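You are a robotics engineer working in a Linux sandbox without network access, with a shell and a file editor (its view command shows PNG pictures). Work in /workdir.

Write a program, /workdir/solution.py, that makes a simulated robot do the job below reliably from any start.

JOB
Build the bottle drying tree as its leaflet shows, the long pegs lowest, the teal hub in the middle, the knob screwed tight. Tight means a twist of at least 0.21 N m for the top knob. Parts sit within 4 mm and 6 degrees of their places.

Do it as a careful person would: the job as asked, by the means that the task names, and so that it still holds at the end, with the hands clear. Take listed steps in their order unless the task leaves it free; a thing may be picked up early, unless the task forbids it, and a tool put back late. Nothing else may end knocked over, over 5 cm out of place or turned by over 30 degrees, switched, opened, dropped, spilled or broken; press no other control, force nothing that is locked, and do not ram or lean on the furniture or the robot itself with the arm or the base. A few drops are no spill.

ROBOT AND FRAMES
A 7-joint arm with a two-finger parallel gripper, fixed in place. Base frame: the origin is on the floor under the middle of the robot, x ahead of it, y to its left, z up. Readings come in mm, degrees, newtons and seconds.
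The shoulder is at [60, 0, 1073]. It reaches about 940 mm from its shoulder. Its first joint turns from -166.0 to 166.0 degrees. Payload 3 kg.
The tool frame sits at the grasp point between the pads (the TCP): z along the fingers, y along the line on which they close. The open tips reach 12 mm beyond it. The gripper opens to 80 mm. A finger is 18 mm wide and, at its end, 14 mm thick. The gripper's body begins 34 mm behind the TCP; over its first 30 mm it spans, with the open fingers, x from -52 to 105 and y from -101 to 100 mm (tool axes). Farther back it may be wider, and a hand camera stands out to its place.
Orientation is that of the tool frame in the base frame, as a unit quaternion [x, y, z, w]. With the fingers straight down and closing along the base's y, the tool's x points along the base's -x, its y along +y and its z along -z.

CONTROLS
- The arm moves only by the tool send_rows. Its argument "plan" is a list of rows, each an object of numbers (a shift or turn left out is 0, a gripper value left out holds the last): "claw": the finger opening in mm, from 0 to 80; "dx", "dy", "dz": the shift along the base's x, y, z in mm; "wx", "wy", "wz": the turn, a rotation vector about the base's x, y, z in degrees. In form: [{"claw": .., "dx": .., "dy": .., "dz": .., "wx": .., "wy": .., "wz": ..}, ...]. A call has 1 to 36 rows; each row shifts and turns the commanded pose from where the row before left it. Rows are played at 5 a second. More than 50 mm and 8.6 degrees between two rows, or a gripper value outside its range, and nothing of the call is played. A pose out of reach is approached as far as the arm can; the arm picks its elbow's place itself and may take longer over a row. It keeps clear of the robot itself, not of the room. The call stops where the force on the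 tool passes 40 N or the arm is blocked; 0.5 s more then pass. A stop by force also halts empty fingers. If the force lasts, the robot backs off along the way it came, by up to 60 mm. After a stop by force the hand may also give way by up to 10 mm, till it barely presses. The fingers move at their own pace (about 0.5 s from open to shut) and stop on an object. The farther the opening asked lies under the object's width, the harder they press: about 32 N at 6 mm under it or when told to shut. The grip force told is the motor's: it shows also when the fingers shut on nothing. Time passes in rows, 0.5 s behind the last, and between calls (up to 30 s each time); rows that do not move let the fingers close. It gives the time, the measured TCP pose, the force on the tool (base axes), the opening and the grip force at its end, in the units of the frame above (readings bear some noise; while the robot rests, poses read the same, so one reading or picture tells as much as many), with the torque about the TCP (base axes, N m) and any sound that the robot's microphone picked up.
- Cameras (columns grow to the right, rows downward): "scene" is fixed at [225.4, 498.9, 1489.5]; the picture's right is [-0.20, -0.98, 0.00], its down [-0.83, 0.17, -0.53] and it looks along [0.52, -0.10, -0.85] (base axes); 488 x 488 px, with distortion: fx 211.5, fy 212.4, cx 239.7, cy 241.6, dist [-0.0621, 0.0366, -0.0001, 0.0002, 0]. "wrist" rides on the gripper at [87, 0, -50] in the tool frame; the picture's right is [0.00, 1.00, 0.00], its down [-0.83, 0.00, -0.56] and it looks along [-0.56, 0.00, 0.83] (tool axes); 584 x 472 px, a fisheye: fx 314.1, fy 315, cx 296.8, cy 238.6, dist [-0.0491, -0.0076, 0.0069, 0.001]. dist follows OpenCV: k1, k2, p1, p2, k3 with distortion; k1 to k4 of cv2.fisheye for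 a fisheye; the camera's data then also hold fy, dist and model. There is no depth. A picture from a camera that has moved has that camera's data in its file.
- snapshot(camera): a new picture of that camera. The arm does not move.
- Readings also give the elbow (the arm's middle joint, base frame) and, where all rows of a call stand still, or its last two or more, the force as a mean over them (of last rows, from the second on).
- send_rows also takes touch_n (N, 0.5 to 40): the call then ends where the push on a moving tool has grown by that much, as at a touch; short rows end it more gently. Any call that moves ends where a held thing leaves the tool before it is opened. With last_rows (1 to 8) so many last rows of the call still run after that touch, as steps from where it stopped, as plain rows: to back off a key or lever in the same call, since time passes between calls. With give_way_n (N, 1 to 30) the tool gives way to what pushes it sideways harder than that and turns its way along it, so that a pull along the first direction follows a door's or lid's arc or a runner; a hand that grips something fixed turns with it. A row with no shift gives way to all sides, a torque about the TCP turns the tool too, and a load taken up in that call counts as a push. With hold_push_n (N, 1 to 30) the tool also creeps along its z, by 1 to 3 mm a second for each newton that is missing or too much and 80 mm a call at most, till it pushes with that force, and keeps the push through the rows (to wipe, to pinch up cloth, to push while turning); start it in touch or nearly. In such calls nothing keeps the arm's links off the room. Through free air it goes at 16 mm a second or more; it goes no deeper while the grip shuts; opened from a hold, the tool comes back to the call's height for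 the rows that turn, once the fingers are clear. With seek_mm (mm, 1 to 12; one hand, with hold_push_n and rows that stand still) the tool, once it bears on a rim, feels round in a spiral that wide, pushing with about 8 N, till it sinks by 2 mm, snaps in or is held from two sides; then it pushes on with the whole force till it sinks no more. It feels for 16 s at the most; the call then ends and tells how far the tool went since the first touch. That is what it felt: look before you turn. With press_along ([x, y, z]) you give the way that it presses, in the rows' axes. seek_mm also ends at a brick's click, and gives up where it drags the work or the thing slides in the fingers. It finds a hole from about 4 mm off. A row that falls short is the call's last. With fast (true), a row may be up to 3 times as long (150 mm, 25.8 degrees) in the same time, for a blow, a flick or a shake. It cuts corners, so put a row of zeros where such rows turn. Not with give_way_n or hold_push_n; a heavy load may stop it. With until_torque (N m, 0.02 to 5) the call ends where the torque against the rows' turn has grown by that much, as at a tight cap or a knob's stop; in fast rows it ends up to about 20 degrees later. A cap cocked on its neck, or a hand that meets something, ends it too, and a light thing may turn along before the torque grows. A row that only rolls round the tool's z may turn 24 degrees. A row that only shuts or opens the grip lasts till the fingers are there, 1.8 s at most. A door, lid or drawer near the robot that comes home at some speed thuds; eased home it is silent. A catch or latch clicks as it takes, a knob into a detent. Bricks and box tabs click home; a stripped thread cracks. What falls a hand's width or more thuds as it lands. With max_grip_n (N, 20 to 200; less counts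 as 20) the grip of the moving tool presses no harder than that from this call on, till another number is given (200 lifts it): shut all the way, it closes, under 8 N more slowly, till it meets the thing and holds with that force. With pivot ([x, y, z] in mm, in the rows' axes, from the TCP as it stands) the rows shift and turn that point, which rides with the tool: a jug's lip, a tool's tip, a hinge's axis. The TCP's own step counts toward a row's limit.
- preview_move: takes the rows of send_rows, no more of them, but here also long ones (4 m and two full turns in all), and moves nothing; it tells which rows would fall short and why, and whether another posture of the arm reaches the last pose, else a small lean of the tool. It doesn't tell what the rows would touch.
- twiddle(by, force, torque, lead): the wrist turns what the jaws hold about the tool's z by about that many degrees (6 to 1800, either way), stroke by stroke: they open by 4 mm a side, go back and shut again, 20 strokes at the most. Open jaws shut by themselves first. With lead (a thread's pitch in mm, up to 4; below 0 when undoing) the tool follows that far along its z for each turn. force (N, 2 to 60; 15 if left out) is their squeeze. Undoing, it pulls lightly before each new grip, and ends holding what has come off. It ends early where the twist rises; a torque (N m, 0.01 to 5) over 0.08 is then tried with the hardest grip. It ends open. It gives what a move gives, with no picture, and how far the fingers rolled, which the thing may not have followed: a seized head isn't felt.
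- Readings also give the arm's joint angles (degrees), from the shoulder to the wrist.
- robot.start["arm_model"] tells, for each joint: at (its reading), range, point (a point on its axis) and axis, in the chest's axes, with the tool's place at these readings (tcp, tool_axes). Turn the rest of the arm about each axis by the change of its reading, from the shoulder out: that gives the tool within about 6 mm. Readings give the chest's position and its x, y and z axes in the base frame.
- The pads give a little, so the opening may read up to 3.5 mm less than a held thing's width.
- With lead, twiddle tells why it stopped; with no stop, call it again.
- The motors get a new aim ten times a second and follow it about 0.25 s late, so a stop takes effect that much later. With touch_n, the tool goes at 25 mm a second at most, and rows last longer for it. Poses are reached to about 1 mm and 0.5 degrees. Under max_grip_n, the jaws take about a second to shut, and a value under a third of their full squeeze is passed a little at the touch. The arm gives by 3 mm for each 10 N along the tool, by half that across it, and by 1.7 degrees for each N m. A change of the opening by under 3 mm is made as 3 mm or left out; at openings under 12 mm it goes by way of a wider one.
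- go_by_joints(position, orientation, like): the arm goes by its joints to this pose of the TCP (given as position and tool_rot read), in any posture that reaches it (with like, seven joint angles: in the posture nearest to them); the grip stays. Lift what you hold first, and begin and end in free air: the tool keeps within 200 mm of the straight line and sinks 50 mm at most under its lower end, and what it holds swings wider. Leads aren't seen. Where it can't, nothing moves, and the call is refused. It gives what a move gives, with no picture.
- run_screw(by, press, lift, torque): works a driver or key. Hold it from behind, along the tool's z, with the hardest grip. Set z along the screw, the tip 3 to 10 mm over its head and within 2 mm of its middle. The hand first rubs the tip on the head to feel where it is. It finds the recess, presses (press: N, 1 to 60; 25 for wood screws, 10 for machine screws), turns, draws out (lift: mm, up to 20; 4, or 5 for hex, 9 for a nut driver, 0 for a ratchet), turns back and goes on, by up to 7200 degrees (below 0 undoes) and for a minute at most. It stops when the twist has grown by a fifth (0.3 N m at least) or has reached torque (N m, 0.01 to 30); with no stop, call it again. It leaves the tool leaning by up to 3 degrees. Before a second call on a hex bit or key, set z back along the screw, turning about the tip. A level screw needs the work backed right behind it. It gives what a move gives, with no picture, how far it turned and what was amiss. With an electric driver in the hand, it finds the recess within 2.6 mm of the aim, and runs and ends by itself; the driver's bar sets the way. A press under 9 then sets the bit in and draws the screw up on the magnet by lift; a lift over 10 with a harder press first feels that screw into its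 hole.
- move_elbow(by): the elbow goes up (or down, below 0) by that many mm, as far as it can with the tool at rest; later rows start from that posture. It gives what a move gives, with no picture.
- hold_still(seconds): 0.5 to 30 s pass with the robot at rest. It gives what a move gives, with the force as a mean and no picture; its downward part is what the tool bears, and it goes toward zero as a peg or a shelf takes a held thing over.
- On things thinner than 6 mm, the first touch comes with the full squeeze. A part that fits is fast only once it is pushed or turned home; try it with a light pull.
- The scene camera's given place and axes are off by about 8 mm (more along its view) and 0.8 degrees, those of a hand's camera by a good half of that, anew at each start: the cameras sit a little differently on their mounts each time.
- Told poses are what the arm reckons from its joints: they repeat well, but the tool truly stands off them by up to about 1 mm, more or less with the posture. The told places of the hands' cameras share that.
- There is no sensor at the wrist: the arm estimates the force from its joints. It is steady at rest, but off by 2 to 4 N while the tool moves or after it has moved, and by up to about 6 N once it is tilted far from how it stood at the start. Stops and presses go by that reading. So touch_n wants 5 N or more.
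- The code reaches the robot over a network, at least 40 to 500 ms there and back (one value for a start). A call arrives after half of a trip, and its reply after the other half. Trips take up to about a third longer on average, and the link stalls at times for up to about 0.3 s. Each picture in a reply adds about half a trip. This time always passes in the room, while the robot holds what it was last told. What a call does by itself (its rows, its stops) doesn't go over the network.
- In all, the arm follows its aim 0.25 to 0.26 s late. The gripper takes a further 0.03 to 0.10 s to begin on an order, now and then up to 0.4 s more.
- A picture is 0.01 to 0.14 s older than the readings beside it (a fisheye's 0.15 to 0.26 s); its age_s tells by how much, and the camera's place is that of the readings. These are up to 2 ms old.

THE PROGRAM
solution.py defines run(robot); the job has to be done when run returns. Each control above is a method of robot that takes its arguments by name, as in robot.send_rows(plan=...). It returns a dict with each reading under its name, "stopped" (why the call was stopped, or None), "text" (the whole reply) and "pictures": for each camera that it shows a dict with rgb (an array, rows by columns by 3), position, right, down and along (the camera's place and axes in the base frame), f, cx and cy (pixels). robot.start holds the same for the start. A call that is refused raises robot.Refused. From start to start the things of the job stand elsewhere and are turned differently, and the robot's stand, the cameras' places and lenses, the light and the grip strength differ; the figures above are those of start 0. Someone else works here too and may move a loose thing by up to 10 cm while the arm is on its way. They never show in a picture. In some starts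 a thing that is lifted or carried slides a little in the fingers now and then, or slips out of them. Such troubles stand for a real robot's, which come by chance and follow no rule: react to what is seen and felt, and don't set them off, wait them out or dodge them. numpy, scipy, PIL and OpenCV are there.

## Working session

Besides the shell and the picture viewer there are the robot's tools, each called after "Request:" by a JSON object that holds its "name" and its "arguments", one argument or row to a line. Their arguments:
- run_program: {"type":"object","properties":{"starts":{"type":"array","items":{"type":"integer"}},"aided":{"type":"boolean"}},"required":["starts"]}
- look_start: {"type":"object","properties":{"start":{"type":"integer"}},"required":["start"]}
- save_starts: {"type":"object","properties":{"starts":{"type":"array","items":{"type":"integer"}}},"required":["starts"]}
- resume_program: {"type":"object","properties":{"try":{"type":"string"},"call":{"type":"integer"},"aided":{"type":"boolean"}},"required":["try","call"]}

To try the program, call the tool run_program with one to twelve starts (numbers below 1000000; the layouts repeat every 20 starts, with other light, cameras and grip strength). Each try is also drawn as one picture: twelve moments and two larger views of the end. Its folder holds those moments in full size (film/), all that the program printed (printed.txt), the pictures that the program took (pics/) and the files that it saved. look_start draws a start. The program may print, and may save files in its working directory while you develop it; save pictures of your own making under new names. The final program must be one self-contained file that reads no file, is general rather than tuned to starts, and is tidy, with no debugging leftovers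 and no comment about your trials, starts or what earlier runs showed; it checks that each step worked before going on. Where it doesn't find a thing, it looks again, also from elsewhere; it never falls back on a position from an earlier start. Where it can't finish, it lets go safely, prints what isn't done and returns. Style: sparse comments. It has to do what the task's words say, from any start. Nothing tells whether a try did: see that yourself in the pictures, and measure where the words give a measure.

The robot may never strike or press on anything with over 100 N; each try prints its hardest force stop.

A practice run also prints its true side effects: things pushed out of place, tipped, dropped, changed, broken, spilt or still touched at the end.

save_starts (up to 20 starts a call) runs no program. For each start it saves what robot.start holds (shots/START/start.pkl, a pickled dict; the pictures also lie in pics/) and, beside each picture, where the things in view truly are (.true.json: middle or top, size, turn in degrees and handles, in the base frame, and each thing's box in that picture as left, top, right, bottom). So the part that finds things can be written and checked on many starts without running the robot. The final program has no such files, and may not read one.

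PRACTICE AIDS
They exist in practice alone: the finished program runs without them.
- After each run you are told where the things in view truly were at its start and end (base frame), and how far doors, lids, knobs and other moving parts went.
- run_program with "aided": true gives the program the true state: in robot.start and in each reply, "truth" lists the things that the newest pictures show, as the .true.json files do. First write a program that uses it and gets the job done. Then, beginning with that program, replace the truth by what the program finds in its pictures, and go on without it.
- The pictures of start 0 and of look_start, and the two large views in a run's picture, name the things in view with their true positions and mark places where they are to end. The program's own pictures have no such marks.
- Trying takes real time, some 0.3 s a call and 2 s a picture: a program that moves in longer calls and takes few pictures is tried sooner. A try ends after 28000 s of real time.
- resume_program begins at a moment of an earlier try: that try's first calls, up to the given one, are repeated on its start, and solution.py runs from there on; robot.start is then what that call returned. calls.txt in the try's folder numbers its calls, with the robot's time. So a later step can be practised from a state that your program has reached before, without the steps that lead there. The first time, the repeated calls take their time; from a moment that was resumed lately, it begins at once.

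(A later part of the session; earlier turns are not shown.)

```bash
cd /workdir && ls && wc -l src/*.py && cat build.sh && cat src/a_base.py src/b_shapes.py
```

```text
a.txt
b.txt
build.sh
cal.pkl
dev_drop.py
dev_log.py
dev_survey.py
dv.py
explore_011.py
fit.py
geo.py
lib.py
m1.py
m2.py
m3.py
mv.py
nt.sh
pics
runs
sheet.py
shots
solution.py
src
start0
t1.py
t10.py
t11.py
t12.py
t13.py
t14.py
t15.py
t16.py
t17.py
t18.py
t19.py
t2.py
t20.py
t3.py
t4.py
t5.py
t6.py
t7.py
t8.py
t9.py
tab.py
w8.py
  150 src/a_base.py
  180 src/b_shapes.py
  164 src/c_vision.py
  146 src/d_arm.py
  219 src/e_finding.py
   91 src/f_planning.py
  220 src/g_job.py
 1170 total
#!/bin/sh
# build.sh [extra files]: src/*.py -> solution.py (extra files are appended for development only)
cd /workdir && cat src/[a-z]_*.py > lib.py && cat lib.py "$@" > solution.py && python3 -c "import solution"
"""Builds the bottle drying tree: hubs onto the post, pegs into their sockets, the knob screwed tight.

Lengths are mm and angles degrees. Poses are 4 x 4 matrices; a part's origin is the middle of its foot
and its z runs along its axis.
"""
import cv2
import numpy as np
from scipy.spatial.distance import cdist
from scipy.spatial.transform import Rotation

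X, Y, Z = np.eye(3)

BENCH = 762.0
HUB_RADIUS, HUB_HEIGHT, BORE = 18.0, 52.0, 7.5
SOCKET_LEAN, SOCKET_DEPTH, SOCKET_OUTER, SOCKET_INNER = 35.0, 24.0, 9.5, 7.3
SOCKET_MOUTH = np.array([39.25, 0.0, 31.0])
PEG_RADIUS, CAP_RADIUS, CAP_LENGTH = 6.0, 6.5, 14.0
KNOB_RADIUS, KNOB_HEIGHT, THREAD_LEAD = 15.0, 22.0, 1.25
DISH_RADIUS, DISH_HEIGHT, COLLAR, POST, POST_HEIGHT, STUD_TOP = 90.0, 20.0, 22.0, 7.0, 173.0, 190.0
RACK_HEIGHT = 25.0
LENGTH = {"white": HUB_HEIGHT, "teal": HUB_HEIGHT, "long": 125.0, "short": 90.0, "knob": KNOB_HEIGHT, "dish": STUD_TOP}
HUBS, PEGS = ("white", "teal"), ("long", "short")
NAME = {"white": "white hub", "teal": "teal hub", "long": "long peg", "short": "short peg", "knob": "knob"}
TIERS = ("white", "long"), ("teal", "short"), ("white", "short")


class Trouble(Exception):
    """A step did not work out."""


# ---------------------------------------------------------------- geometry

def unit(v):
    v = np.asarray(v, float)
    return v / (np.linalg.norm(v, axis=-1, keepdims=True) + 1e-12)


def norm(v):
    return np.linalg.norm(v, axis=-1)


def turn(vector):
    return Rotation.from_rotvec(np.radians(vector)).as_matrix()


def turn_of(matrix):
    return np.degrees(Rotation.from_matrix(matrix).as_rotvec())


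def pose(rot=np.eye(3), at=(0, 0, 0)):
    rot, at = np.asarray(rot, float), np.asarray(at, float)
    out = np.zeros(np.broadcast_shapes(rot.shape[:-2], at.shape[:-1]) + (4, 4))
    out[..., :3, :3], out[..., :3, 3], out[..., 3, 3] = rot, at, 1
    return out


def inverse(t):
    rot = np.swapaxes(t[..., :3, :3], -1, -2)
    return pose(rot, -(rot @ t[..., :3, 3:])[..., 0])


def carry(t, points):
    return points @ np.swapaxes(t[..., :3, :3], -1, -2) + t[..., None, :3, 3]


def shifted(t, by):
    return pose(t[..., :3, :3], t[..., :3, 3] + by)


def spin(angle):
    return pose(turn(np.multiply.outer(angle, Z)))


def angle_between(a, b):
    return np.degrees(np.arccos(np.clip(np.sum(unit(a) * unit(b), -1), -1, 1)))


def heading(v):
    return np.degrees(np.arctan2(v[..., 1], v[..., 0]))


def along(axis, at=(0, 0, 0)):
    axis = unit(axis)
    side = unit(np.cross(Y if abs(axis[1]) < 0.9 else X, axis))
    return pose(np.column_stack([side, np.cross(axis, side), axis]), at)


def fingers_down(yaw, pitch=0.0):
    """The tool's axes with its camera facing the heading yaw and the fingers tipped that way by pitch."""
    return turn(np.multiply.outer(yaw, Z)) @ turn(np.multiply.outer(180 - np.asarray(pitch, float), Y))


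def between(a, b, shares):
    shares = np.asarray(shares, float)[:, None]
    rot = turn(shares * turn_of(b[:3, :3] @ a[:3, :3].T)) @ a[:3, :3]
    return pose(rot, a[:3, 3] + shares * (b[:3, 3] - a[:3, 3]))


def apart(a, b):
    return norm(a[:3, 3] - b[:3, 3]), norm(turn_of(a[:3, :3] @ b[:3, :3].T))


class Kinematics:
    """Joint angles for tool poses, with the elbow kept high."""

    def __init__(self, start):
        model = start["arm_model"]
        chest = pose(np.array(start["chest axes"]).T, start["chest position"])
        self.zero = np.array(model["at"])
        self.low, self.high = np.array(model["range"]).T
        self.points = carry(chest, np.array(model["point"]))
        self.axes = unit(np.array(model["axis"]) @ chest[:3, :3].T)
        self.tool = pose(Rotation.from_quat(start["tool_rot"]).as_matrix(), start["position"])
        self.shoulder = self.points[0]

    def forward(self, q):
        t, points, axes = pose(at=np.zeros((len(q), 3))), [], []
        for i, (point, axis) in enumerate(zip(self.points, self.axes)):
            points.append(carry(t, point[None])[:, 0])
            axes.append(t[:, :3, :3] @ axis)
            rot = turn(np.outer(q[:, i] - self.zero[i], axis))
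            t = t @ pose(rot, point - rot @ point)
        return t @ self.tool, np.stack(points, 1), np.stack(axes, 1)

    def seed(self, tools):
        wrist = tools[:, :3, 3] - 207 * tools[:, :3, 2] - self.shoulder
        q = np.tile([0.0, 10, 0, 115, 0, 55, 0], (len(tools), 1))
        q[:, 0] = heading(wrist)
        facing = self.forward(q)[0]
        relative = Rotation.from_matrix(np.swapaxes(facing[:, :3, :3], 1, 2) @ tools[:, :3, :3]).as_quat()
        roll = np.degrees(2 * np.arctan2(relative[:, 2], relative[:, 3]))
        middle = (self.low[6] + self.high[6]) / 2
        q[:, 6] = (roll - middle + 180) % 360 - 180 + middle
        return q

    def solve(self, tools, q=None, rounds=22):
        """Joint angles, and how many degrees they keep from a limit or an awkward posture (< 0: no good)."""
        q = self.seed(tools) if q is None else np.array(q, float)
        free = [0, 1, 3, 4, 5, 6]
        for _ in range(rounds):
            now, points, axes = self.forward(q)
            miss = np.c_[tools[:, :3, 3] - now[:, :3, 3],
                         np.radians(turn_of(tools[:, :3, :3] @ np.swapaxes(now[:, :3, :3], 1, 2))) * 300]
            jac = np.concatenate([np.cross(axes, now[:, None, :3, 3] - points), axes * 300], 2)[:, free]
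            step = np.linalg.solve(jac @ np.swapaxes(jac, 1, 2) + 150 * np.eye(6), jac @ miss[..., None])[..., 0]
            step = np.degrees(step)
            q[:, free] += step / np.maximum(1, abs(step).max(1, keepdims=True) / 20)
        spare = np.minimum(q - self.low, self.high - q).min(1)
        spare = np.min([spare - 8, q[:, 3] - 42, q[:, 5] - 16, 115 - abs(q[:, 4])], axis=0)
        return q, np.where(norm(miss) < 3, spare, -90.0)


# ---------------------------------------------------------------- shapes

def ring(centre, axis, radius):
    count = int(np.clip(2.5 * radius, 16, 72))
    around = (np.arange(count)[:, None] + 0.5) * 2 * np.pi / count
    x, y = along(axis)[:3, :2].T
    return centre + radius * (np.cos(around) * x + np.sin(around) * y), np.cos(around) * y - np.sin(around) * x


def line(a, b, step=2.5):
    count = int(np.clip(norm(b - a) / step, 3, 36))
    return a + np.outer(np.linspace(0, 1, count + 2)[1:-1], b - a), np.tile(unit(b - a), (count, 1))


def corners(half, z):
    return np.array([[half, half, z], [-half, half, z], [-half, -half, z], [half, -half, z]])


def square(half, z):
    points = corners(half, z)
    return [line(points[i - 1], points[i], 2) for i in range(4)]


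def joined(curves):
    return tuple(np.concatenate(column) for column in zip(*curves))


def socket_pose(kind, number):
    """Where a peg sits when it is home in that socket, in the hub's frame."""
    lean = turn(SOCKET_LEAN * Y)
    return spin(90.0 * number + 45 * (kind == "teal")) @ pose(lean, SOCKET_MOUTH - SOCKET_DEPTH * lean[:, 2])


class Shape:
    """A part's sharp edges, its round bodies (rods: two ends, two radii) and balls that cover it."""

    def __init__(self, edges, rods, solids=(), balls=None):
        self.edges, self.rods = joined(edges), rods
        self.solids = [(a, b, min(radii)) for a, b, *radii in rods] + list(solids)
        self.balls = self.beads(self.solids) if balls is None else balls
        self.hull = np.vstack([0 * Z] + [ring(end, b - a, r)[0] for a, b, *radii in rods for end, r in zip((a, b), radii)])

    @staticmethod
    def beads(solids):
        return np.array([[*at, r] for a, b, r in solids if norm(b - a) > 0.7 * r for inset in [0.5 * r * unit(b - a)]
                         for at in np.linspace(a + inset, b - inset, int(norm(b - a) / r) + 1)])

    def outline(self, eye):
        curves = [self.edges]
        for a, b, at_a, at_b in self.rods:
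            axis = unit(b - a)
            height = (eye - a) @ axis
            out = eye - a - axis * height
            near = (at_a + (at_b - at_a) * height / norm(b - a)) / norm(out)
            for side in (1, -1) if abs(near) < 1 else ():
                way = near * unit(out) + side * np.sqrt(1 - near ** 2) * np.cross(axis, unit(out))
                curves.append(line(a + at_a * way, b + at_b * way))
        return joined(curves)


def turned_shape(profile):
    """A round part from its (radius, height) profile."""
    rods = [(z0 * Z, z1 * Z, r0, r1) for (r0, z0), (r1, z1) in zip(profile, profile[1:]) if z1 > z0]
    return Shape([ring(z * Z, Z, r) for r, z in profile], rods)


def hub_shape(kind):
    edges = [ring(HUB_HEIGHT * Z, Z, HUB_RADIUS), *square(BORE, HUB_HEIGHT)]
    rods = [(0 * Z, HUB_HEIGHT * Z, HUB_RADIUS, HUB_RADIUS)]
    for number in range(4):
        _, _, axis, foot = socket_pose(kind, number)[:3].T
        mouth = foot + SOCKET_DEPTH * axis
        edges += [ring(mouth, axis, SOCKET_OUTER), ring(mouth, axis, SOCKET_INNER)]
        rods.append((foot, mouth, SOCKET_OUTER, SOCKET_OUTER))
    return Shape(edges, rods)


def peg_shape(kind):
    top = LENGTH[kind]
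    return turned_shape([(PEG_RADIUS - 1.5, 0), (PEG_RADIUS, 2), (PEG_RADIUS, top - CAP_LENGTH),
                         (CAP_RADIUS, top - CAP_LENGTH), (CAP_RADIUS, top - 4), (3.8, top)])


def knob_shape():
    shape = turned_shape([(KNOB_RADIUS, 2.8), (KNOB_RADIUS + 0.7, 14), (12.8, KNOB_HEIGHT - 2)])
    shape.edges = joined([ring(2.8 * Z, Z, KNOB_RADIUS), ring(2.8 * Z, Z, 4.5), ring((KNOB_HEIGHT - 2) * Z, Z, 12.8)])
    shape.balls = np.array([[0, 0, KNOB_HEIGHT / 2, KNOB_RADIUS + 1]])
    return shape


def dish_shape():
    edges = [ring(DISH_HEIGHT * Z, Z, DISH_RADIUS), ring(DISH_HEIGHT * Z, Z, DISH_RADIUS - 5), ring(COLLAR * Z, Z, 18.5),
             ring(STUD_TOP * Z, Z, 3), *square(POST, POST_HEIGHT), *square(4.5, POST_HEIGHT + 3),
             *map(line, corners(POST, COLLAR), corners(POST, POST_HEIGHT))]
    stud = ((POST_HEIGHT + 3) * Z, (STUD_TOP - 1) * Z, 4.0, 4.0)
    rim = ring(10 * Z, Z, DISH_RADIUS - 9)[0][::2]
    balls = np.r_[np.c_[rim, np.full(len(rim), 11)], Shape.beads([(0 * Z, POST_HEIGHT * Z, 10.0), stud[:3]])]
    return Shape(edges, [stud], [(0 * Z, POST_HEIGHT * Z, POST)], balls)


SHAPES = {"dish": dish_shape(), "knob": knob_shape(), **{k: hub_shape(k) for k in HUBS}, **{k: peg_shape(k) for k in PEGS}}


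def hand_boxes(opening):
    """Fingers (the first four), body, side box, camera and its strut as [low corner, high corner] in tool axes."""
    half = opening / 2
    fingers = [[[-9, half, -10], [9, half + 14, 12]], [[-10, half + 2, -34], [10, half + 26, -10]]]
    mirrored = [[[a[0], -b[1], a[2]], [b[0], -a[1], b[2]]] for a, b in fingers]
    body = [[[-22, -101, -60], [22, 101, -34]], [[-32, -101, -110], [32, 101, -60]], [[-53, -24, -90], [-22, 24, -42]]]
    return np.array(fingers + mirrored + body + [[[76, -20, -86], [114, 20, -42]], [[32, -9, -102], [90, 9, -60]]], float)


class Part:
    """A thing at a pose; sunk is how much of its foot is hidden in a hole."""

    def __init__(self, kind, place, sunk=0.0, shape=None):
        self.kind, self.pose, self.sunk, self.shape = kind, place, sunk, shape or SHAPES[kind]

    def placed(self, place):
        return Part(self.kind, place, self.sunk, self.shape)

    @property
    def at(self):
        return self.pose[:3, 3]

    @property
    def axis(self):
        return self.pose[:3, 2]

    @property
    def top(self):
        return self.at + LENGTH[self.kind] * self.axis

    @property
    def middle(self):
        return (self.at + self.top) / 2

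    @property
    def tilt(self):
        return angle_between(self.axis, Z)

    @property
    def lowest(self):
        return carry(self.pose, self.shape.hull)[..., 2].min(-1)

    @property
    def fallen(self):
        return self.tilt > 8 or abs(self.at[2] - BENCH) > 3

    def balls(self):
        return np.c_[carry(self.pose, self.shape.balls[:, :3]), self.shape.balls[:, 3]]

    def covers(self, points, eye, margin):
        """Which of the points lie behind this part, grown by the margin, as seen from the eye."""
        back = inverse(self.pose)
        points, eye = carry(back, points), carry(back, eye[None])[0]
        ray, hidden = eye - points, np.zeros(len(points), bool)
        for a, b, radius in self.shape.solids:
            axis = unit(b - a)
            height, climb = (points - a) @ axis, ray @ axis + 1e-9
            start, run = points - a - np.outer(height, axis), ray - np.outer(climb, axis)
            size, mid = np.sum(run * run, 1) + 1e-9, -np.sum(start * run, 1)
            root = np.sqrt(np.maximum(mid ** 2 - size * (np.sum(start * start, 1) - (radius + margin) ** 2), 0))
            ends = np.sort([(-margin - height) / climb, (norm(b - a) + margin - height) / climb], axis=0)
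            enter = np.maximum(np.maximum((mid - root) / size, ends[0]), 0)
            hidden |= np.minimum(np.minimum((mid + root) / size, ends[1]), 1) > enter
        return hidden


def assembly(base, parts):
    """The base and the parts on it as one rigid thing."""
    edges, rods, solids = [], [], []
    for part in [base, *parts]:
        place = inverse(base.pose) @ part.pose
        edges.append((carry(place, part.shape.edges[0]), part.shape.edges[1] @ place[:3, :3].T))
        rods += [(*carry(place, np.array(rod[:2])), *rod[2:]) for rod in part.shape.rods]
        solids += [(*carry(place, np.array(solid[:2])), solid[2]) for solid in part.shape.solids[len(part.shape.rods):]]
    return Part(base.kind, base.pose, shape=Shape(edges, rods, solids))
```

```bash
cd /workdir && cat src/c_vision.py src/d_arm.py
```

```text
# ---------------------------------------------------------------- pictures

MOUNT = pose(Rotation.from_euler("ZXY", [90, -34.2, 0], degrees=True).as_matrix(), [86.3, 0, -51.1])


def sample(image, pixels):
    flat = pixels.reshape(-1, 2).astype(np.float32)
    grid = np.resize(flat, (len(flat) // 1000 + 1, 1000, 2))
    values = cv2.remap(image, grid, None, cv2.INTER_LINEAR, borderMode=cv2.BORDER_REPLICATE)
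    return values.reshape(-1, *image.shape[2:])[:len(flat)].reshape(*pixels.shape[:-1], *image.shape[2:])


def edge_field(image, floor):
    """Edge directions as doubled angles; the length runs from 0 (flat) to 1 (a clear edge)."""
    gx, gy = (cv2.Scharr(image, cv2.CV_32F, *order, scale=1 / 32) for order in ((1, 0), (0, 1)))
    power = np.sum(gx * gx + gy * gy, -1, keepdims=True)
    return np.stack([np.sum(gx * gx - gy * gy, -1), np.sum(2 * gx * gy, -1)], -1) / (power + floor ** 2)


class View:
    """A picture of the wrist camera. The mount (camera in the tool frame) is shared by all views."""

    def __init__(self, picture, position, opening, mount):
        axes = Rotation.from_matrix(np.column_stack([picture[k] for k in ("right", "down", "along")])).as_matrix()
        self.tool, self.mount = pose(axes @ MOUNT[:3, :3].T, position), mount
        self.focal, self.centre = np.array([picture["f"], picture["fy"]]), np.array([picture["cx"], picture["cy"]])
        self.lens = np.r_[np.array(picture["dist"])[3::-1], 1]
        self.boxes = hand_boxes(opening + 3)[:5]
        self.image = cv2.GaussianBlur(np.asarray(picture["rgb"], np.float32), (0, 0), 0.7)
        self.logs = np.log(self.image + 25)
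        self.size = np.array(self.image.shape[1::-1])
        self.grain = max(np.percentile(norm(np.diff(self.logs[40:300, 100:-100], axis=1)), 35), 0.004)
        self.fields = {0: edge_field(self.logs, 2 * self.grain)}

    @property
    def camera(self):
        return self.tool @ self.mount

    @property
    def eye(self):
        return self.camera[:3, 3]

    def project(self, points):
        local = (points - self.eye) @ self.camera[:3, :3]
        off = norm(local[..., :2])[..., None] + 1e-9
        angle = np.minimum(np.arctan2(off, local[..., 2:]), 1.5)
        return self.centre + self.focal * local[..., :2] / off * angle * np.polyval(self.lens, angle ** 2)

    def rays(self, pixels):
        flat = (pixels - self.centre) / self.focal
        angle = bent = norm(flat)[..., None]
        for _ in range(5):
            angle = bent / np.polyval(self.lens, angle ** 2)
        return np.concatenate([unit(flat) * np.sin(angle), np.cos(angle)], -1) @ self.camera[:3, :3].T

    def sees(self, points, others=()):
        pixels = self.project(points)
        seen = np.all((pixels > 4) & (pixels < self.size - 5), -1) & (norm(pixels - self.centre) < 322)
        eye = self.mount[:3, 3]
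        ray = carry(inverse(self.tool), points) - eye + 1e-9
        for box in self.boxes:
            low, high = (box[0] - eye) / ray, (box[1] - eye) / ray
            enter, leave = np.minimum(low, high).max(1), np.maximum(low, high).min(1)
            seen &= ~((enter < leave) & (leave > 0) & (enter < 0.985))
        for part in others:
            seen &= ~part.covers(points, self.eye, 1.0)
        return seen

    def mask(self, balls):
        """A picture that is 0 where the balls show and 1 elsewhere."""
        mask = np.ones(self.image.shape[:2], np.float32)
        sizes = 1.15 * self.focal[0] * (balls[:, 3] + 3) / norm(balls[:, :3] - self.eye)
        for pixel, size in zip(self.project(balls[:, :3]).astype(int).tolist(), sizes):
            cv2.circle(mask, pixel, int(size), 0, -1)
        return mask

    def outline(self, part, others=()):
        points, tangents = part.shape.outline(carry(inverse(part.pose), self.eye[None])[0])
        bare = points[:, 2] >= part.sunk - 0.01
        points, tangents = carry(part.pose, points), tangents @ part.pose[:3, :3].T
        seen = bare & self.sees(points, others) & ~part.covers(points, self.eye, -0.3)
        return points[seen], tangents[seen]

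    def trace(self, points, tangents):
        pixels = self.project(points)
        return pixels, unit(self.project(points + 0.1 * tangents) - pixels)[..., ::-1] * [1, -1]

    def match(self, points, tangents, blur=0):
        """For each point of an outline: near 1 where the picture has an edge that runs the same way."""
        pixels, normal = self.trace(points, tangents)
        if blur not in self.fields:
            self.fields[blur] = cv2.GaussianBlur(self.fields[0], (0, 0), blur)
        field = sample(self.fields[blur], pixels)
        x, y = np.moveaxis(normal, -1, 0)
        return field[..., 0] * (x * x - y * y) + field[..., 1] * 2 * x * y

    def nearest_edges(self, points, tangents, reach):
        """The way across each outline point, how far (pixels) the edge lies that way, and a weight."""
        pixels, normal = self.trace(points, tangents)
        steps = np.arange(-reach - 1, reach + 1.01, 0.5)
        across = pixels[:, None] + normal[:, None] * steps[:, None]
        sideways = normal[:, None, ::-1] * [1, -1]
        profile = np.mean([sample(self.image, across + k * sideways) for k in (-1.2, 0, 1.2)], axis=0)
        slope = norm((profile[:, 2:] - profile[:, :-2]) / (profile.mean(1, keepdims=True) + 25))
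        left, mid, right, steps = slope[:, :-2], slope[:, 1:-1], slope[:, 2:], steps[2:-2]
        merit = (mid >= left) * (mid > right) * np.sqrt(mid) * np.exp(-0.6 * (steps / reach) ** 2)
        rows, best = np.arange(len(points)), merit.argmax(1)
        left, mid, right = left[rows, best], mid[rows, best], right[rows, best]
        offset = steps[best] + 0.25 * np.clip((left - right) / np.minimum(left - 2 * mid + right, -1e-9), -2, 2)
        return normal, offset, np.clip((mid / self.grain - 1) / 3, 0, 1) * (merit[rows, best] > 0)

    def tint(self, points):
        """Log ratios red to green and blue to green."""
        colour = np.log(sample(self.image, self.project(points)) + 6)
        return colour[..., [0, 2]] - colour[..., [1]]


def support(part, views, others=()):
    """How well the pictures bear out the part's outline, from 0 to 1."""
    marks = np.concatenate([view.match(*view.outline(part, others)) for view in views])
    return marks.sum() / max(len(marks), 25)


def nudged(frame, change):
    return frame @ pose(turn(change[3:]), change[:3])


def fit(part, views, slack, reaches, others=(), frame=None, expected=None, mount_slack=None):
    """The part moved onto the pictures' edges.

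    slack says how far it may shift along and turn about the axes of frame (its own, if none is given) from
    the expected pose. With mount_slack the camera's mount is corrected as well.
    """
    expected = part.pose if expected is None else expected
    frame = expected if frame is None else frame
    inner, mount = inverse(frame) @ expected, views[0].mount.copy()
    offset = inverse(frame) @ part.pose @ inverse(inner)
    change = np.r_[offset[:3, 3], turn_of(offset[:3, :3]), np.zeros(6)]
    prior = np.diag(1 / np.r_[slack, mount_slack or [1e-4] * 6] ** 2)
    for reach in reaches:
        moved = nudged(frame, change[:6])
        part, rows = part.placed(moved @ inner), []
        for view in views:
            points, tangents = view.outline(part, others)
            if len(points) < 5:
                continue
            normal, miss, weight = view.nearest_edges(points, tangents, reach)
            pixels, camera = view.project(points), view.camera[:3, :3]
            pull = np.stack([np.sum((view.project(points + 0.01 * e) - pixels) * normal, 1) for e in (X, Y, Z)], 1) * 100
            rows.append((np.c_[pull @ frame[:3, :3], np.radians(np.cross(points - moved[:3, 3], pull)) @ frame[:3, :3],
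                               -pull @ camera, -np.radians(np.cross(points - view.eye, pull)) @ camera], miss, weight))
        if not rows:
            break
        jac, miss, weight = joined(rows)
        step = np.zeros(12)
        for share in (0.6, 0.4, 0.3, 0.2, 0.2):
            trust = weight / (1 + ((miss - jac @ step) / max(share * reach, 0.4)) ** 2)
            step = np.linalg.solve(prior + jac.T @ (jac * trust[:, None]), jac.T @ (trust * miss) - prior @ change)
        change += step
        if mount_slack:
            views[0].mount[:] = nudged(mount, change[6:])
    return part.placed(nudged(frame, change[:6]) @ inner)


# ---------------------------------------------------------------- moving

class Room:
    """What the hand has to keep clear of."""

    def __init__(self):
        self.dish = None
        self.back = None
        self.parts = []
        self.racks = np.zeros((0, 4))

    def height_over(self, points, floor):
        """Distance above the floor level and in front of the leaflet, which leans behind the dish."""
        if self.dish is None:
            return points[..., 2] - BENCH - STUD_TOP - 20
        offset = points - self.dish.at
        leaflet = (118 - offset @ self.back) * 0.87 + offset[..., 2] * 0.49
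        return np.minimum(offset[..., 2] - floor, leaflet)

    def balls(self, skip=()):
        return np.vstack([self.racks] + [p.balls() for p in [self.dish, *self.parts] if p and p not in skip])

    def clearance(self, tools, joints, opening, held=None, skip=()):
        """Free room round hand, wrist and the held part (given in tool axes) at each pose; at most 40."""
        boxes, balls = hand_boxes(opening), self.balls(skip)
        tips = np.array([[x, y, z] for box in boxes for x in box[:, 0] for y in box[:, 1] for z in box[:, 2]])
        free = self.height_over(carry(tools, tips), np.repeat([-8] * 4 + [5] * 5, 8)).min(1)
        links = np.concatenate([carry(tools, np.outer([-135, -175, -215], Z)),
                                joints[:, 5:6] + np.array([[0], [0.2], [0.4]]) * (joints[:, 3:4] - joints[:, 5:6])], 1)
        round_bits = [(links, np.array([52, 55, 55, 75, 75, 75]))]
        if held:
            round_bits.append((carry(tools, held.balls()[:, :3]), held.balls()[:, 3]))
        for centres, radii in round_bits:
            free = np.minimum(free, (self.height_over(centres, 0) - radii).min(1))
            for centre, radius in zip(np.swapaxes(centres, 0, 1), radii):
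                free = np.minimum(free, (cdist(centre, balls[:, :3]) - balls[:, 3] - radius).min(1, initial=40))
        near = cdist(tools[:, :3, 3], balls[:, :3]).min(0) < 220
        local = carry(inverse(tools), balls[near, :3]).astype(np.float32)
        for low, high in boxes.astype(np.float32):
            outside = np.maximum(np.maximum(low - local, local - high), 0)
            free = np.minimum(free, (np.sqrt(np.einsum("...i,...i", outside, outside)) - balls[near, 3]).min(1, initial=40))
        return free


class Arm:
    def __init__(self, robot, room):
        self.robot, self.room, self.kinematics = robot, room, Kinematics(robot.start)
        self.mount = MOUNT.copy()
        self.held = None
        self.read(robot.start)

    def read(self, reply):
        self.reply = reply
        self.tool = pose(Rotation.from_quat(reply["tool_rot"]).as_matrix(), reply["position"])
        self.gap, self.joints = reply["finger_gap"], np.array(reply["joint angles"])
        return reply

    def view(self):
        picture = self.robot.snapshot(camera="wrist")["pictures"]["wrist"]
        view = View(picture, self.tool[:3, 3], self.gap, self.mount)
        self.tool = view.tool
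        return view

    def rate(self, tools, opening, held=None, skip=(), q=None):
        """Joint angles, spare degrees and clearance for each pose."""
        q, spare = self.kinematics.solve(tools, q)
        free, good = np.full(len(tools), -50.0), spare > 0
        if good.any():
            free[good] = self.room.clearance(tools[good], self.kinematics.forward(q[good])[1], opening, held, skip)
        return q, spare, free

    def follow(self, path, claw=None, **options):
        """Plays the poses as rows. Returns why it stopped, or None."""
        before = np.concatenate([self.tool[None], path[:-1]])
        moves = np.c_[path[:, :3, 3] - before[:, :3, 3], turn_of(path[:, :3, :3] @ np.swapaxes(before[:, :3, :3], 1, 2))]
        rows = [dict(zip(("dx", "dy", "dz", "wx", "wy", "wz"), move.tolist())) for move in moves]
        if claw is not None:
            rows[0]["claw"] = float(claw)
        for first in range(0, len(rows), 36):
            if self.read(self.robot.send_rows(plan=rows[first:first + 36], **options))["stopped"]:
                return self.reply["stopped"]
        return None

    @staticmethod
    def paced(path, step):
        """The way through these poses in rows that start and end gently."""
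        cost = np.cumsum([0] + [max(d / step, a / 7, 1e-6) for d, a in map(apart, path, path[1:])])
        count = int(cost[-1]) + 1
        speed = np.minimum(1, np.minimum(np.arange(count + 2) + 1, np.arange(count + 2, 0, -1)) / 2.5)
        marks = np.interp(np.cumsum(speed) / speed.sum() * cost[-1], cost, np.arange(len(path)))
        legs = np.minimum(marks.astype(int), len(path) - 2)
        return np.array([between(path[i], path[i + 1], [m - i])[0] for i, m in zip(legs, marks)] + [path[-1]])

    def move(self, *goals, step=25, claw=None, **options):
        return self.follow(self.paced([self.tool, *goals], step), claw, **options)

    def grip(self, opening, **options):
        self.follow(self.tool[None], opening, **options)

    def route(self, goal, opening):
        """The lowest way to the goal that keeps clear of everything, or else the roomiest."""
        best, shares = (-np.inf, None), np.linspace(0, 1, 30)[:, None]
        lowest = min(self.tool[2, 3], goal[2, 3])
        for rise, draw_in in [(rise, draw_in) for rise in (0, 50, 100, 150, 200, 260, 330) for draw_in in (0, 0.15)]:
            ends = np.array([shifted(t, max(lowest + rise - t[2, 3], 0) * Z
                                     + draw_in * (self.kinematics.shoulder - t[:3, 3]) * [1, 1, 0]) for t in (self.tool, goal)])
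            q = self.kinematics.seed(ends)
            q[0] = self.joints * [1, 1, 0, 1, 1, 1, 1]
            q = self.kinematics.solve(ends, q)[0]
            swing = q[0] + shares * (q[1] - q[0])
            path = np.concatenate([between(self.tool, ends[0], shares[:-1:3, 0]), self.kinematics.forward(swing)[0],
                                   between(ends[1], goal, shares[2::3, 0])])
            q, spare = self.kinematics.solve(path, np.r_[[q[0]] * 10, swing, [q[1]] * 10], 8)
            free = self.room.clearance(path, self.kinematics.forward(q)[1], opening, self.held)
            wanted = np.minimum(25, np.min([free[i] - 1 + 0.15 * norm(path[:, :3, 3] - path[i, :3, 3]) for i in (0, -1)], 0))
            merit = min((free - wanted).min(), (spare - min(spare[0], spare[-1], 0) + 3).min())
            if merit >= 0:
                return path
            best = max(best, (merit, path), key=lambda pair: pair[0])
        if best[0] < -12:
            raise Trouble("no clear way for the arm")
        return best[1]

    def travel(self, goal, claw=None):
        if abs(self.joints[2]) > 20:
            self.read(self.robot.move_elbow(by=150))
        path = self.route(goal, self.gap if claw is None else max(claw, self.gap))
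        stopped = self.follow(self.paced(list(path), 32), claw)
        if not stopped and apart(self.tool, goal) > (2, 0):
            stopped = self.move(goal)
        return stopped

    def look_at(self, target, distance, yaw, pitch=0.0):
        """A view of the target, from as near to the wished direction as the arm can get."""
        wishes = np.array([(y, p, d) for y in range(-90, 91, 15) for p in range(-45, 31, 7) for d in (1, 1.2, 1.5)], float)
        rot = fingers_down(yaw + wishes[:, 0], pitch + 3 + wishes[:, 1])
        tools = pose(rot, target - rot @ self.mount[:3, 3] - distance * wishes[:, 2:] * (rot @ self.mount[:3, 2]))
        _, spare, free = self.rate(tools, 80, self.held)
        cost = abs(wishes[:, 0]) / 2 + abs(wishes[:, 1] + 3) + 50 * wishes[:, 2] + np.maximum(12 - spare, 0)
        cost[(spare < 0) | (free < 20)] = np.inf
        if np.isinf(cost.min()):
            raise Trouble("no place to look from")
        self.travel(tools[cost.argmin()], None if self.held else 80)
        return self.view()
```

```bash
cd /workdir && cat src/e_finding.py src/f_planning.py
```

```text
# ---------------------------------------------------------------- finding things

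STANDING = [6, 6, 0.4, 0.1, 0.1, 8]
RESTING = {"white": (0, 64, 127, 180), "teal": (0, 64, 127, 180), "knob": (0, 90, 180), "long": (90,), "short": (90,)}


def level_grid(middle, half_size, height, cell):
    steps = np.arange(-half_size, half_size, cell)
    x, y = np.meshgrid(middle[0] + steps, middle[1] + steps)
    return np.dstack([x, y, np.full_like(x, height)])


def peaks(score, grid, count, spacing):
    score, found = score.copy(), []
    while len(found) < count and score.max() > 0:
        best = np.unravel_index(score.argmax(), score.shape)
        found.append((grid[best], score[best]))
        score[norm(grid - grid[best]) < spacing] = 0
    return found


def seen_on(view, grid):
    coarse = grid[::4, ::4]
    seen = view.sees(coarse.reshape(-1, 3)).reshape(coarse.shape[:2])
    return cv2.resize(seen.astype(np.float32), grid.shape[1::-1], interpolation=cv2.INTER_NEAREST)


def ring_score(views, grid, radius, width):
    """How much each place of a level grid looks like the middle of a circle."""
    cell = norm(grid[0, 1] - grid[0, 0])
    x, y = np.moveaxis(level_grid((0, 0), cell * (int((radius + 3 * width) / cell) + 0.5), 0, cell), -1, 0)[:2] + cell / 2
    band = np.exp(-0.5 * ((np.hypot(x, y) - radius) / width) ** 2)
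    band, double = band / band.sum(), 2 * np.arctan2(y, x)
    total, weight = 0, 0.4
    for view in views:
        seen = seen_on(view, grid) * np.minimum(1, (330 / norm(grid - view.eye)) ** 2)
        field = edge_field(sample(view.logs, view.project(grid)), 2.5 * view.grain) * seen[..., None]
        total = total + sum(cv2.filter2D(field[..., i], -1, band * f(double)) for i, f in enumerate((np.cos, np.sin)))
        weight = weight + cv2.filter2D(seen, -1, band)
    return total / weight


def best_of(part, places, views, others=(), weights=1.0, blur=1.2):
    """Among poses near the part's own, the one whose outline suits the pictures best, and its score."""
    score, moves = np.zeros(len(places)), places @ inverse(part.pose)
    for view in views:
        points, tangents = view.outline(part, others)
        if len(points):
            score += view.match(carry(moves, points), tangents @ np.swapaxes(moves[:, :3, :3], 1, 2), blur).sum(1)
    score = np.maximum(score, 1) * weights
    return part.placed(places[score.argmax()]), score.max()


def lattice(*axes):
    return np.stack(np.meshgrid(*axes, indexing="ij"), -1).reshape(-1, len(axes)).astype(float)


def settle(part, views, others=(), yaws=(0,), reach=4):
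    """An upright part fitted near where it is thought to be."""
    steps = np.linspace(-reach, reach, 2 * int(reach / 1.5) + 1)
    tries = [best_of(turned, shifted(turned.pose, lattice(steps, steps, [0])), views, others)
             for yaw in yaws for turned in [part.placed(part.pose @ spin(yaw))]]
    return fit(max(tries, key=lambda pair: pair[1])[0], views, STANDING, (4, 3, 2, 2), others)


def find_dish(view, middle):
    grid = level_grid(middle, 420, BENCH + DISH_HEIGHT, 2)
    for at, score in peaks(ring_score([view], grid, DISH_RADIUS - 2, 2.5), grid, 1, 50):
        if score > 0.28:
            return Part("dish", pose(at=at - DISH_HEIGHT * Z))
    return None


def calibrate(dish, views):
    """Corrects the camera's mount and the dish's pose together, from views all round the post."""
    mount, results = views[0].mount, []
    for yaw in range(0, 90, 30):
        mount[:] = MOUNT
        found = Part("dish", shifted(spin(yaw), dish.at))
        for reaches, slack in (((14, 12, 10, 8, 6), [10, 10, 0.5, 0.02, 0.02, 30]), ((5, 4, 3, 3, 2, 2), STANDING)):
            found = fit(Part("dish", shifted(spin(heading(found.pose[:3, 0])), found.at * [1, 1, 0] + BENCH * Z)),
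                        views, slack, reaches, mount_slack=[6, 6, 6, 0.6, 0.6, 0.6])
        results.append((support(found, views), found, mount.copy()))
    quality, found, mount[:] = max(results, key=lambda result: result[0])
    return found, quality


def board_tint(views, dish):
    spots = np.vstack([ring(dish.at, Z, radius)[0] for radius in (100, 110, 120, 135, 150)])
    return np.median(np.vstack([view.tint(spots[view.sees(spots)]) for view in views]), 0)


def colour_share(kind, views, points, board, seen):
    """The share of the views in which each point has the colour of that kind of part (a peg's cap)."""
    total = weight = 0
    for view, counts in zip(views, seen):
        red, blue = np.moveaxis(view.tint(points) - board, -1, 0)
        strength = {"long": blue - 0.5, "short": -blue - 0.25, "white": np.minimum(blue + 0.02, red + 0.55)}
        total = total + counts * np.clip(strength.get(kind, -red - 0.35) / 0.25, 0, 1)
        weight = weight + counts
    return total / np.maximum(weight, 1e-3)


def coloured(part, views, board, others=()):
    """How much of a part (of a peg: its cap) has the colour it should have."""
    below, radius = {"white": (9, 11), "teal": (9, 11), "knob": (11, 8)}.get(part.kind, (8, 2.5))
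    points = np.vstack([ring(part.top - below * part.axis, axis, radius)[0] for axis in (X, Y, Z)])
    return colour_share(part.kind, views, points, board, [view.sees(points, others) for view in views]).mean()


def colour_spots(kind, views, grid, board, count, masks=None):
    """Places of a level grid where the views agree on a patch of that kind's colour and size."""
    seen = [seen_on(view, grid) * np.minimum(330 / norm(grid - view.eye), 1.2) ** 2 for view in views]
    if masks:
        seen = [counts * sample(mask, view.project(grid)) for counts, mask, view in zip(seen, masks, views)]
    share = (colour_share(kind, views, grid, board, seen) ** 2).astype(np.float32)
    if masks:
        share *= 1 - 0.55 ** sum(counts > 0.2 for counts in seen)
    size = {"white": 24, "teal": 24, "knob": KNOB_RADIUS}.get(kind, CAP_RADIUS) / norm(grid[0, 1] - grid[0, 0])
    return peaks(cv2.GaussianBlur(share, (0, 0), size / 2) - cv2.GaussianBlur(share, (0, 0), 1.5 * size), grid, count, 20)


def is_there(part, views, board, others=()):
    return support(part, views, others) > (0.22 if part.kind in PEGS else 0.38) and coloured(part, views, board, others) > 0.45


def find_standing(kind, views, room, board):
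    """Upright parts of a kind that stand apart from those the room knows, the clearest first."""
    height = LENGTH[kind] - {"knob": 8, "long": 6, "short": 6}.get(kind, 0)
    grid = level_grid(room.dish.at - 50 * room.back, 460, BENCH + height, 2)
    if kind in HUBS:
        spots = peaks(ring_score(views, grid, HUB_RADIUS, 1.5), grid, 8, 20)
    else:
        spots = colour_spots(kind, views, grid, board, 14)
    found = []
    for top, score in spots:
        part = Part(kind, pose(at=top - height * Z), RACK_HEIGHT * (kind in PEGS))
        taken = np.vstack([other.balls() for other in [room.dish, *room.parts, *found]])
        crowded = (norm(taken[:, :3] - top) - taken[:, 3]).min() < (6 if kind in PEGS else 12)
        near = sorted((view for view in views if view.sees(top[None])[0]), key=lambda view: norm(view.eye - top))[:3]
        if score < (0.25 if kind in HUBS else 0.42) or crowded or not near or room.height_over(part.at, -99) < 0:
            continue
        part = settle(part, near, yaws=range(0, 90, 8) if kind in HUBS else (0,))
        if is_there(part, near, board):
            found.append(part)
    return found


def stray_spots(kind, views, room, board, grids):
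    """Where the kind's colour shows and no known thing accounts for it, the clearest first."""
    balls = np.vstack([part.balls() for part in [room.dish, *room.parts]])
    if kind == "white":
        balls = np.vstack([balls, [[*at, 25] for radius in (25, 60) for at in ring(room.dish.at, Z, radius)[0][::4]]])
    masks, found = [view.mask(balls) for view in views], []
    spots = [spot for grid in grids for spot in colour_spots(kind, views, grid, board, 12, masks)]
    for at, score in sorted(spots, key=lambda spot: -spot[1]):
        if score > 0.15 and room.height_over(at, -30) > 0 and all(norm(at - other) > 45 for other in found):
            found.append(at)
    return found


def lying_ways(kind):
    """The ways in which a fallen part may be turned."""
    tilts, step = {"knob": (range(0, 181, 15), 15), "long": (range(15, 180, 15), 15), "short": (range(15, 180, 15), 15)}.get(
        kind, (RESTING[kind], 7.5))
    return [turn(yaw * Z) @ turn(tilt * Y) @ turn(45 * (kind == "white") * Z) for tilt in tilts
            for yaw in np.arange(0, 360 if tilt % 180 else 90 if kind in HUBS else 1, step)]


def find_fallen(kind, mark, views, board, others):
    """The part in any pose, with its colour's middle near the mark, or None."""
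    anchor = (LENGTH[kind] - CAP_LENGTH / 2 if kind in PEGS else LENGTH[kind] / 2) * Z
    if kind in PEGS:
        steps = np.arange(-7.5, 8, 2.5)
        changes = pose(turn(lattice(steps, steps, [0])))
    else:
        steps = np.arange(-3, 4) * (4 if kind in HUBS else 1.5)
        changes = pose(at=lattice(steps, steps, steps[1:-1]))
    tries = []
    for rot in lying_ways(kind):
        frame = pose(rot, mark)
        part = Part(kind, frame @ pose(at=-anchor))
        tries.append(best_of(part, frame @ changes @ pose(at=-anchor), views, blur=2.5))
    results, steps = [], np.arange(-3, 3.1, 1.5)
    for part, _ in sorted(tries, key=lambda pair: -pair[1])[:8]:
        part = best_of(part, shifted(part.pose, lattice(steps, steps, steps)), views, others)[0]
        part = fit(part, views, [4, 4, 4, 6, 6, 6], (6, 5, 4, 3, 2, 2), others, frame=part.pose @ pose(at=anchor))
        results.append((support(part, views, others), part))
    part = max(results, key=lambda result: result[0])[1]
    return part if is_there(part, views, board, others) else None


def cap_score(kind, places, view, board):
    """For each pose of a peg: near 1 where the cap's colour begins at its neck."""
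    neck = LENGTH[kind] - CAP_LENGTH
    toward = unit(carry(inverse(places), view.eye[None])[..., 0, :] * [1, 1, 0])[..., None, :]
    points = np.outer(neck + np.array([2, 4, 6, -2.5, -5, -8]), Z) + PEG_RADIUS * toward
    share = colour_share(kind, [view], carry(places, points), board, [1.0])
    return share[..., :3].mean(-1) - share[..., 3:].mean(-1)


def find_in_hand(held, view, board):
    """The held part (in tool axes) where the picture shows it now, or None."""
    part, results = held.placed(view.tool @ held.pose), []
    down, across, swing = lattice(np.arange(-6, 40, 1.5), np.arange(-9, 9.1, 1.5), np.arange(-18, 18.1, 2)).T
    slid = pose(at=np.outer(-down, held.axis) + np.outer(across, np.cross(Y, held.axis)))
    places = view.tool @ pose(turn(np.outer(swing, Y))) @ slid @ held.pose
    weights = np.exp(-(across / 14) ** 2 - (swing / 40) ** 2)
    if held.kind in PEGS:
        weights *= 0.5 + np.maximum(cap_score(held.kind, places, view, board), 0)
    for start, slack, bonus in ((part, [0.7, 0.5, 0.7, 0.4, 0.4, 0.4], 0.1),
                                (best_of(part, places, [view], weights=weights)[0], [3, 0.7, 3, 0.5, 3, 2], 0)):
        found = fit(start, [view], slack, (4, 3, 2, 2), frame=view.tool)
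        colour = cap_score(held.kind, found.pose, view, board) if held.kind in PEGS else coloured(found, [view], board)
        results.append((support(found, [view]) + 0.2 * colour + bonus, found))
    quality, found = max(results, key=lambda result: result[0])
    return found.placed(inverse(view.tool) @ found.pose) if quality > 0.45 else None


# ---------------------------------------------------------------- choosing grips

WIDTH = {"white": 2 * HUB_RADIUS, "teal": 2 * HUB_RADIUS, "long": 2 * PEG_RADIUS, "short": 2 * PEG_RADIUS,
         "knob": 2 * KNOB_RADIUS}
STAND_OFF, LIFT, HOVER = 50.0, 45.0, 10.0


def open_width(kind):
    return WIDTH[kind] + 22


def backed(tools, by=STAND_OFF):
    return shifted(tools, -by * tools[..., :3, 2])


def symmetries(kind):
    return spin(np.arange(0.0, 360, 90 if kind in HUBS else 15))


def grips_for(kind, upright=False):
    """Tool poses in the part's frame, each with a cost."""
    if kind in HUBS:
        options = [(0, 9, 0), (0, 3, 15), (20, 8, 6), (-20, 8, 6), (-38, 10, 10), (-57, 14, 4)]
    elif kind == "knob":
        options = [(0, 7.5, 0)] + [(pitch, 6, 10) for pitch in (-35, -20, 15) if not upright]
    else:
        options = [(pitch, min(34, (28 - 6.5 * abs(np.sin(np.radians(pitch)))) / np.cos(np.radians(pitch))) - less,
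                    abs(pitch + 10) / 8 + 25 * (-70 < pitch < -45) + 2 * less)
                   for pitch in (-62, -50, -42, -32, -20, -10, 0, 12, 24, 36, 48) for less in (0, 5)]
    between_sockets = 45 * (kind == "white")
    return [(pose(fingers_down(between_sockets, pitch), (LENGTH[kind] - depth) * Z), cost) for pitch, depth, cost in options]


def effort(arm, stations, opening, skip=()):
    """Joint angles at the first of the stations, and a cost for passing them all (inf: impossible)."""
    q, spare, free = arm.rate(stations[0], opening, skip=skip)
    for tools in stations[1:]:
        good = (spare > 0) & (free > 2)
        if good.any():
            _, also_spare, also_free = arm.rate(tools[good], opening, skip=skip, q=q[good])
            spare[good], free[good] = np.minimum(spare[good], also_spare), np.minimum(free[good], also_free)
    cost = 30 * np.exp(-np.maximum(spare, 0) / 8) + 60 * np.exp(-np.maximum(free - 2, 0) / 4)
    return q, np.where((spare > 0) & (free > 2), cost, np.inf)


class Seat:
    """Where a part belongs. It goes in along its z from a point entry higher, and may be let go at one of the stops."""

    def __init__(self, kind, place, entry, stops=(0.0,)):
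        self.kind, self.pose, self.entry, self.stops = kind, place, entry, np.array(stops, float)

    def ways_in(self, arm, grip):
        """For each turn of the part: its pose when home, the stop to let go at, joint angles and cost."""
        homes = self.pose @ symmetries(self.kind)
        axis, tools = self.pose[:3, 2], np.repeat(homes @ grip, len(self.stops), 0)
        last = shifted(tools, np.outer(np.tile(self.stops, len(homes)), axis))
        hover = shifted(tools, (self.entry + HOVER) * axis)
        halfway = shifted(last, (hover - last)[:, :3, 3] / 2)
        q, cost = effort(arm, [last, hover, halfway, backed(last), backed(last, 25)], open_width(self.kind) + 8)
        cost, turns = cost.reshape(len(homes), -1), np.arange(len(homes))
        first = np.isfinite(cost).argmax(1)
        cost = np.minimum(cost[turns, first], cost[turns, np.minimum(first + 2, len(self.stops) - 1)] + 5)
        return homes, self.stops[first], q[turns * len(self.stops) + first], cost + 0.5 * self.stops[first]


def ways_to_take(arm, part, grip):
    places = part.pose @ symmetries(part.kind)
    tools = places @ grip
    stations = [tools, backed(tools), backed(tools, 22), shifted(tools, LIFT * Z)]
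    q, cost = effort(arm, stations, open_width(part.kind), [part])
    return places, q, cost + 0.01 * abs(q - arm.joints).sum(1)


def choose(arm, parts, seats, upright=False):
    """The hardest seat, with the part, its turned pose and the grip that fill it most easily."""
    best = {}
    for grip, liking in grips_for(seats[0].kind, upright):
        ins = {seat: seat.ways_in(arm, grip)[2:] for seat in seats}
        if all(np.isinf(cost).all() for _, cost in ins.values()):
            continue
        for part in parts:
            places, q_take, take = ways_to_take(arm, part, grip)
            for seat, (q_put, put) in ins.items():
                cost = liking + take + (put + 0.03 * abs(q_take[:, None] - q_put).sum(2)).min(1)
                if cost.min() < best.get(seat, [np.inf])[0]:
                    best[seat] = cost.min(), seat, part, places[cost.argmin()], grip
    if not best:
        raise Trouble(f"no way to take a {NAME[seats[0].kind]} to its place")
    return max(best.values(), key=lambda plan: plan[0])
```

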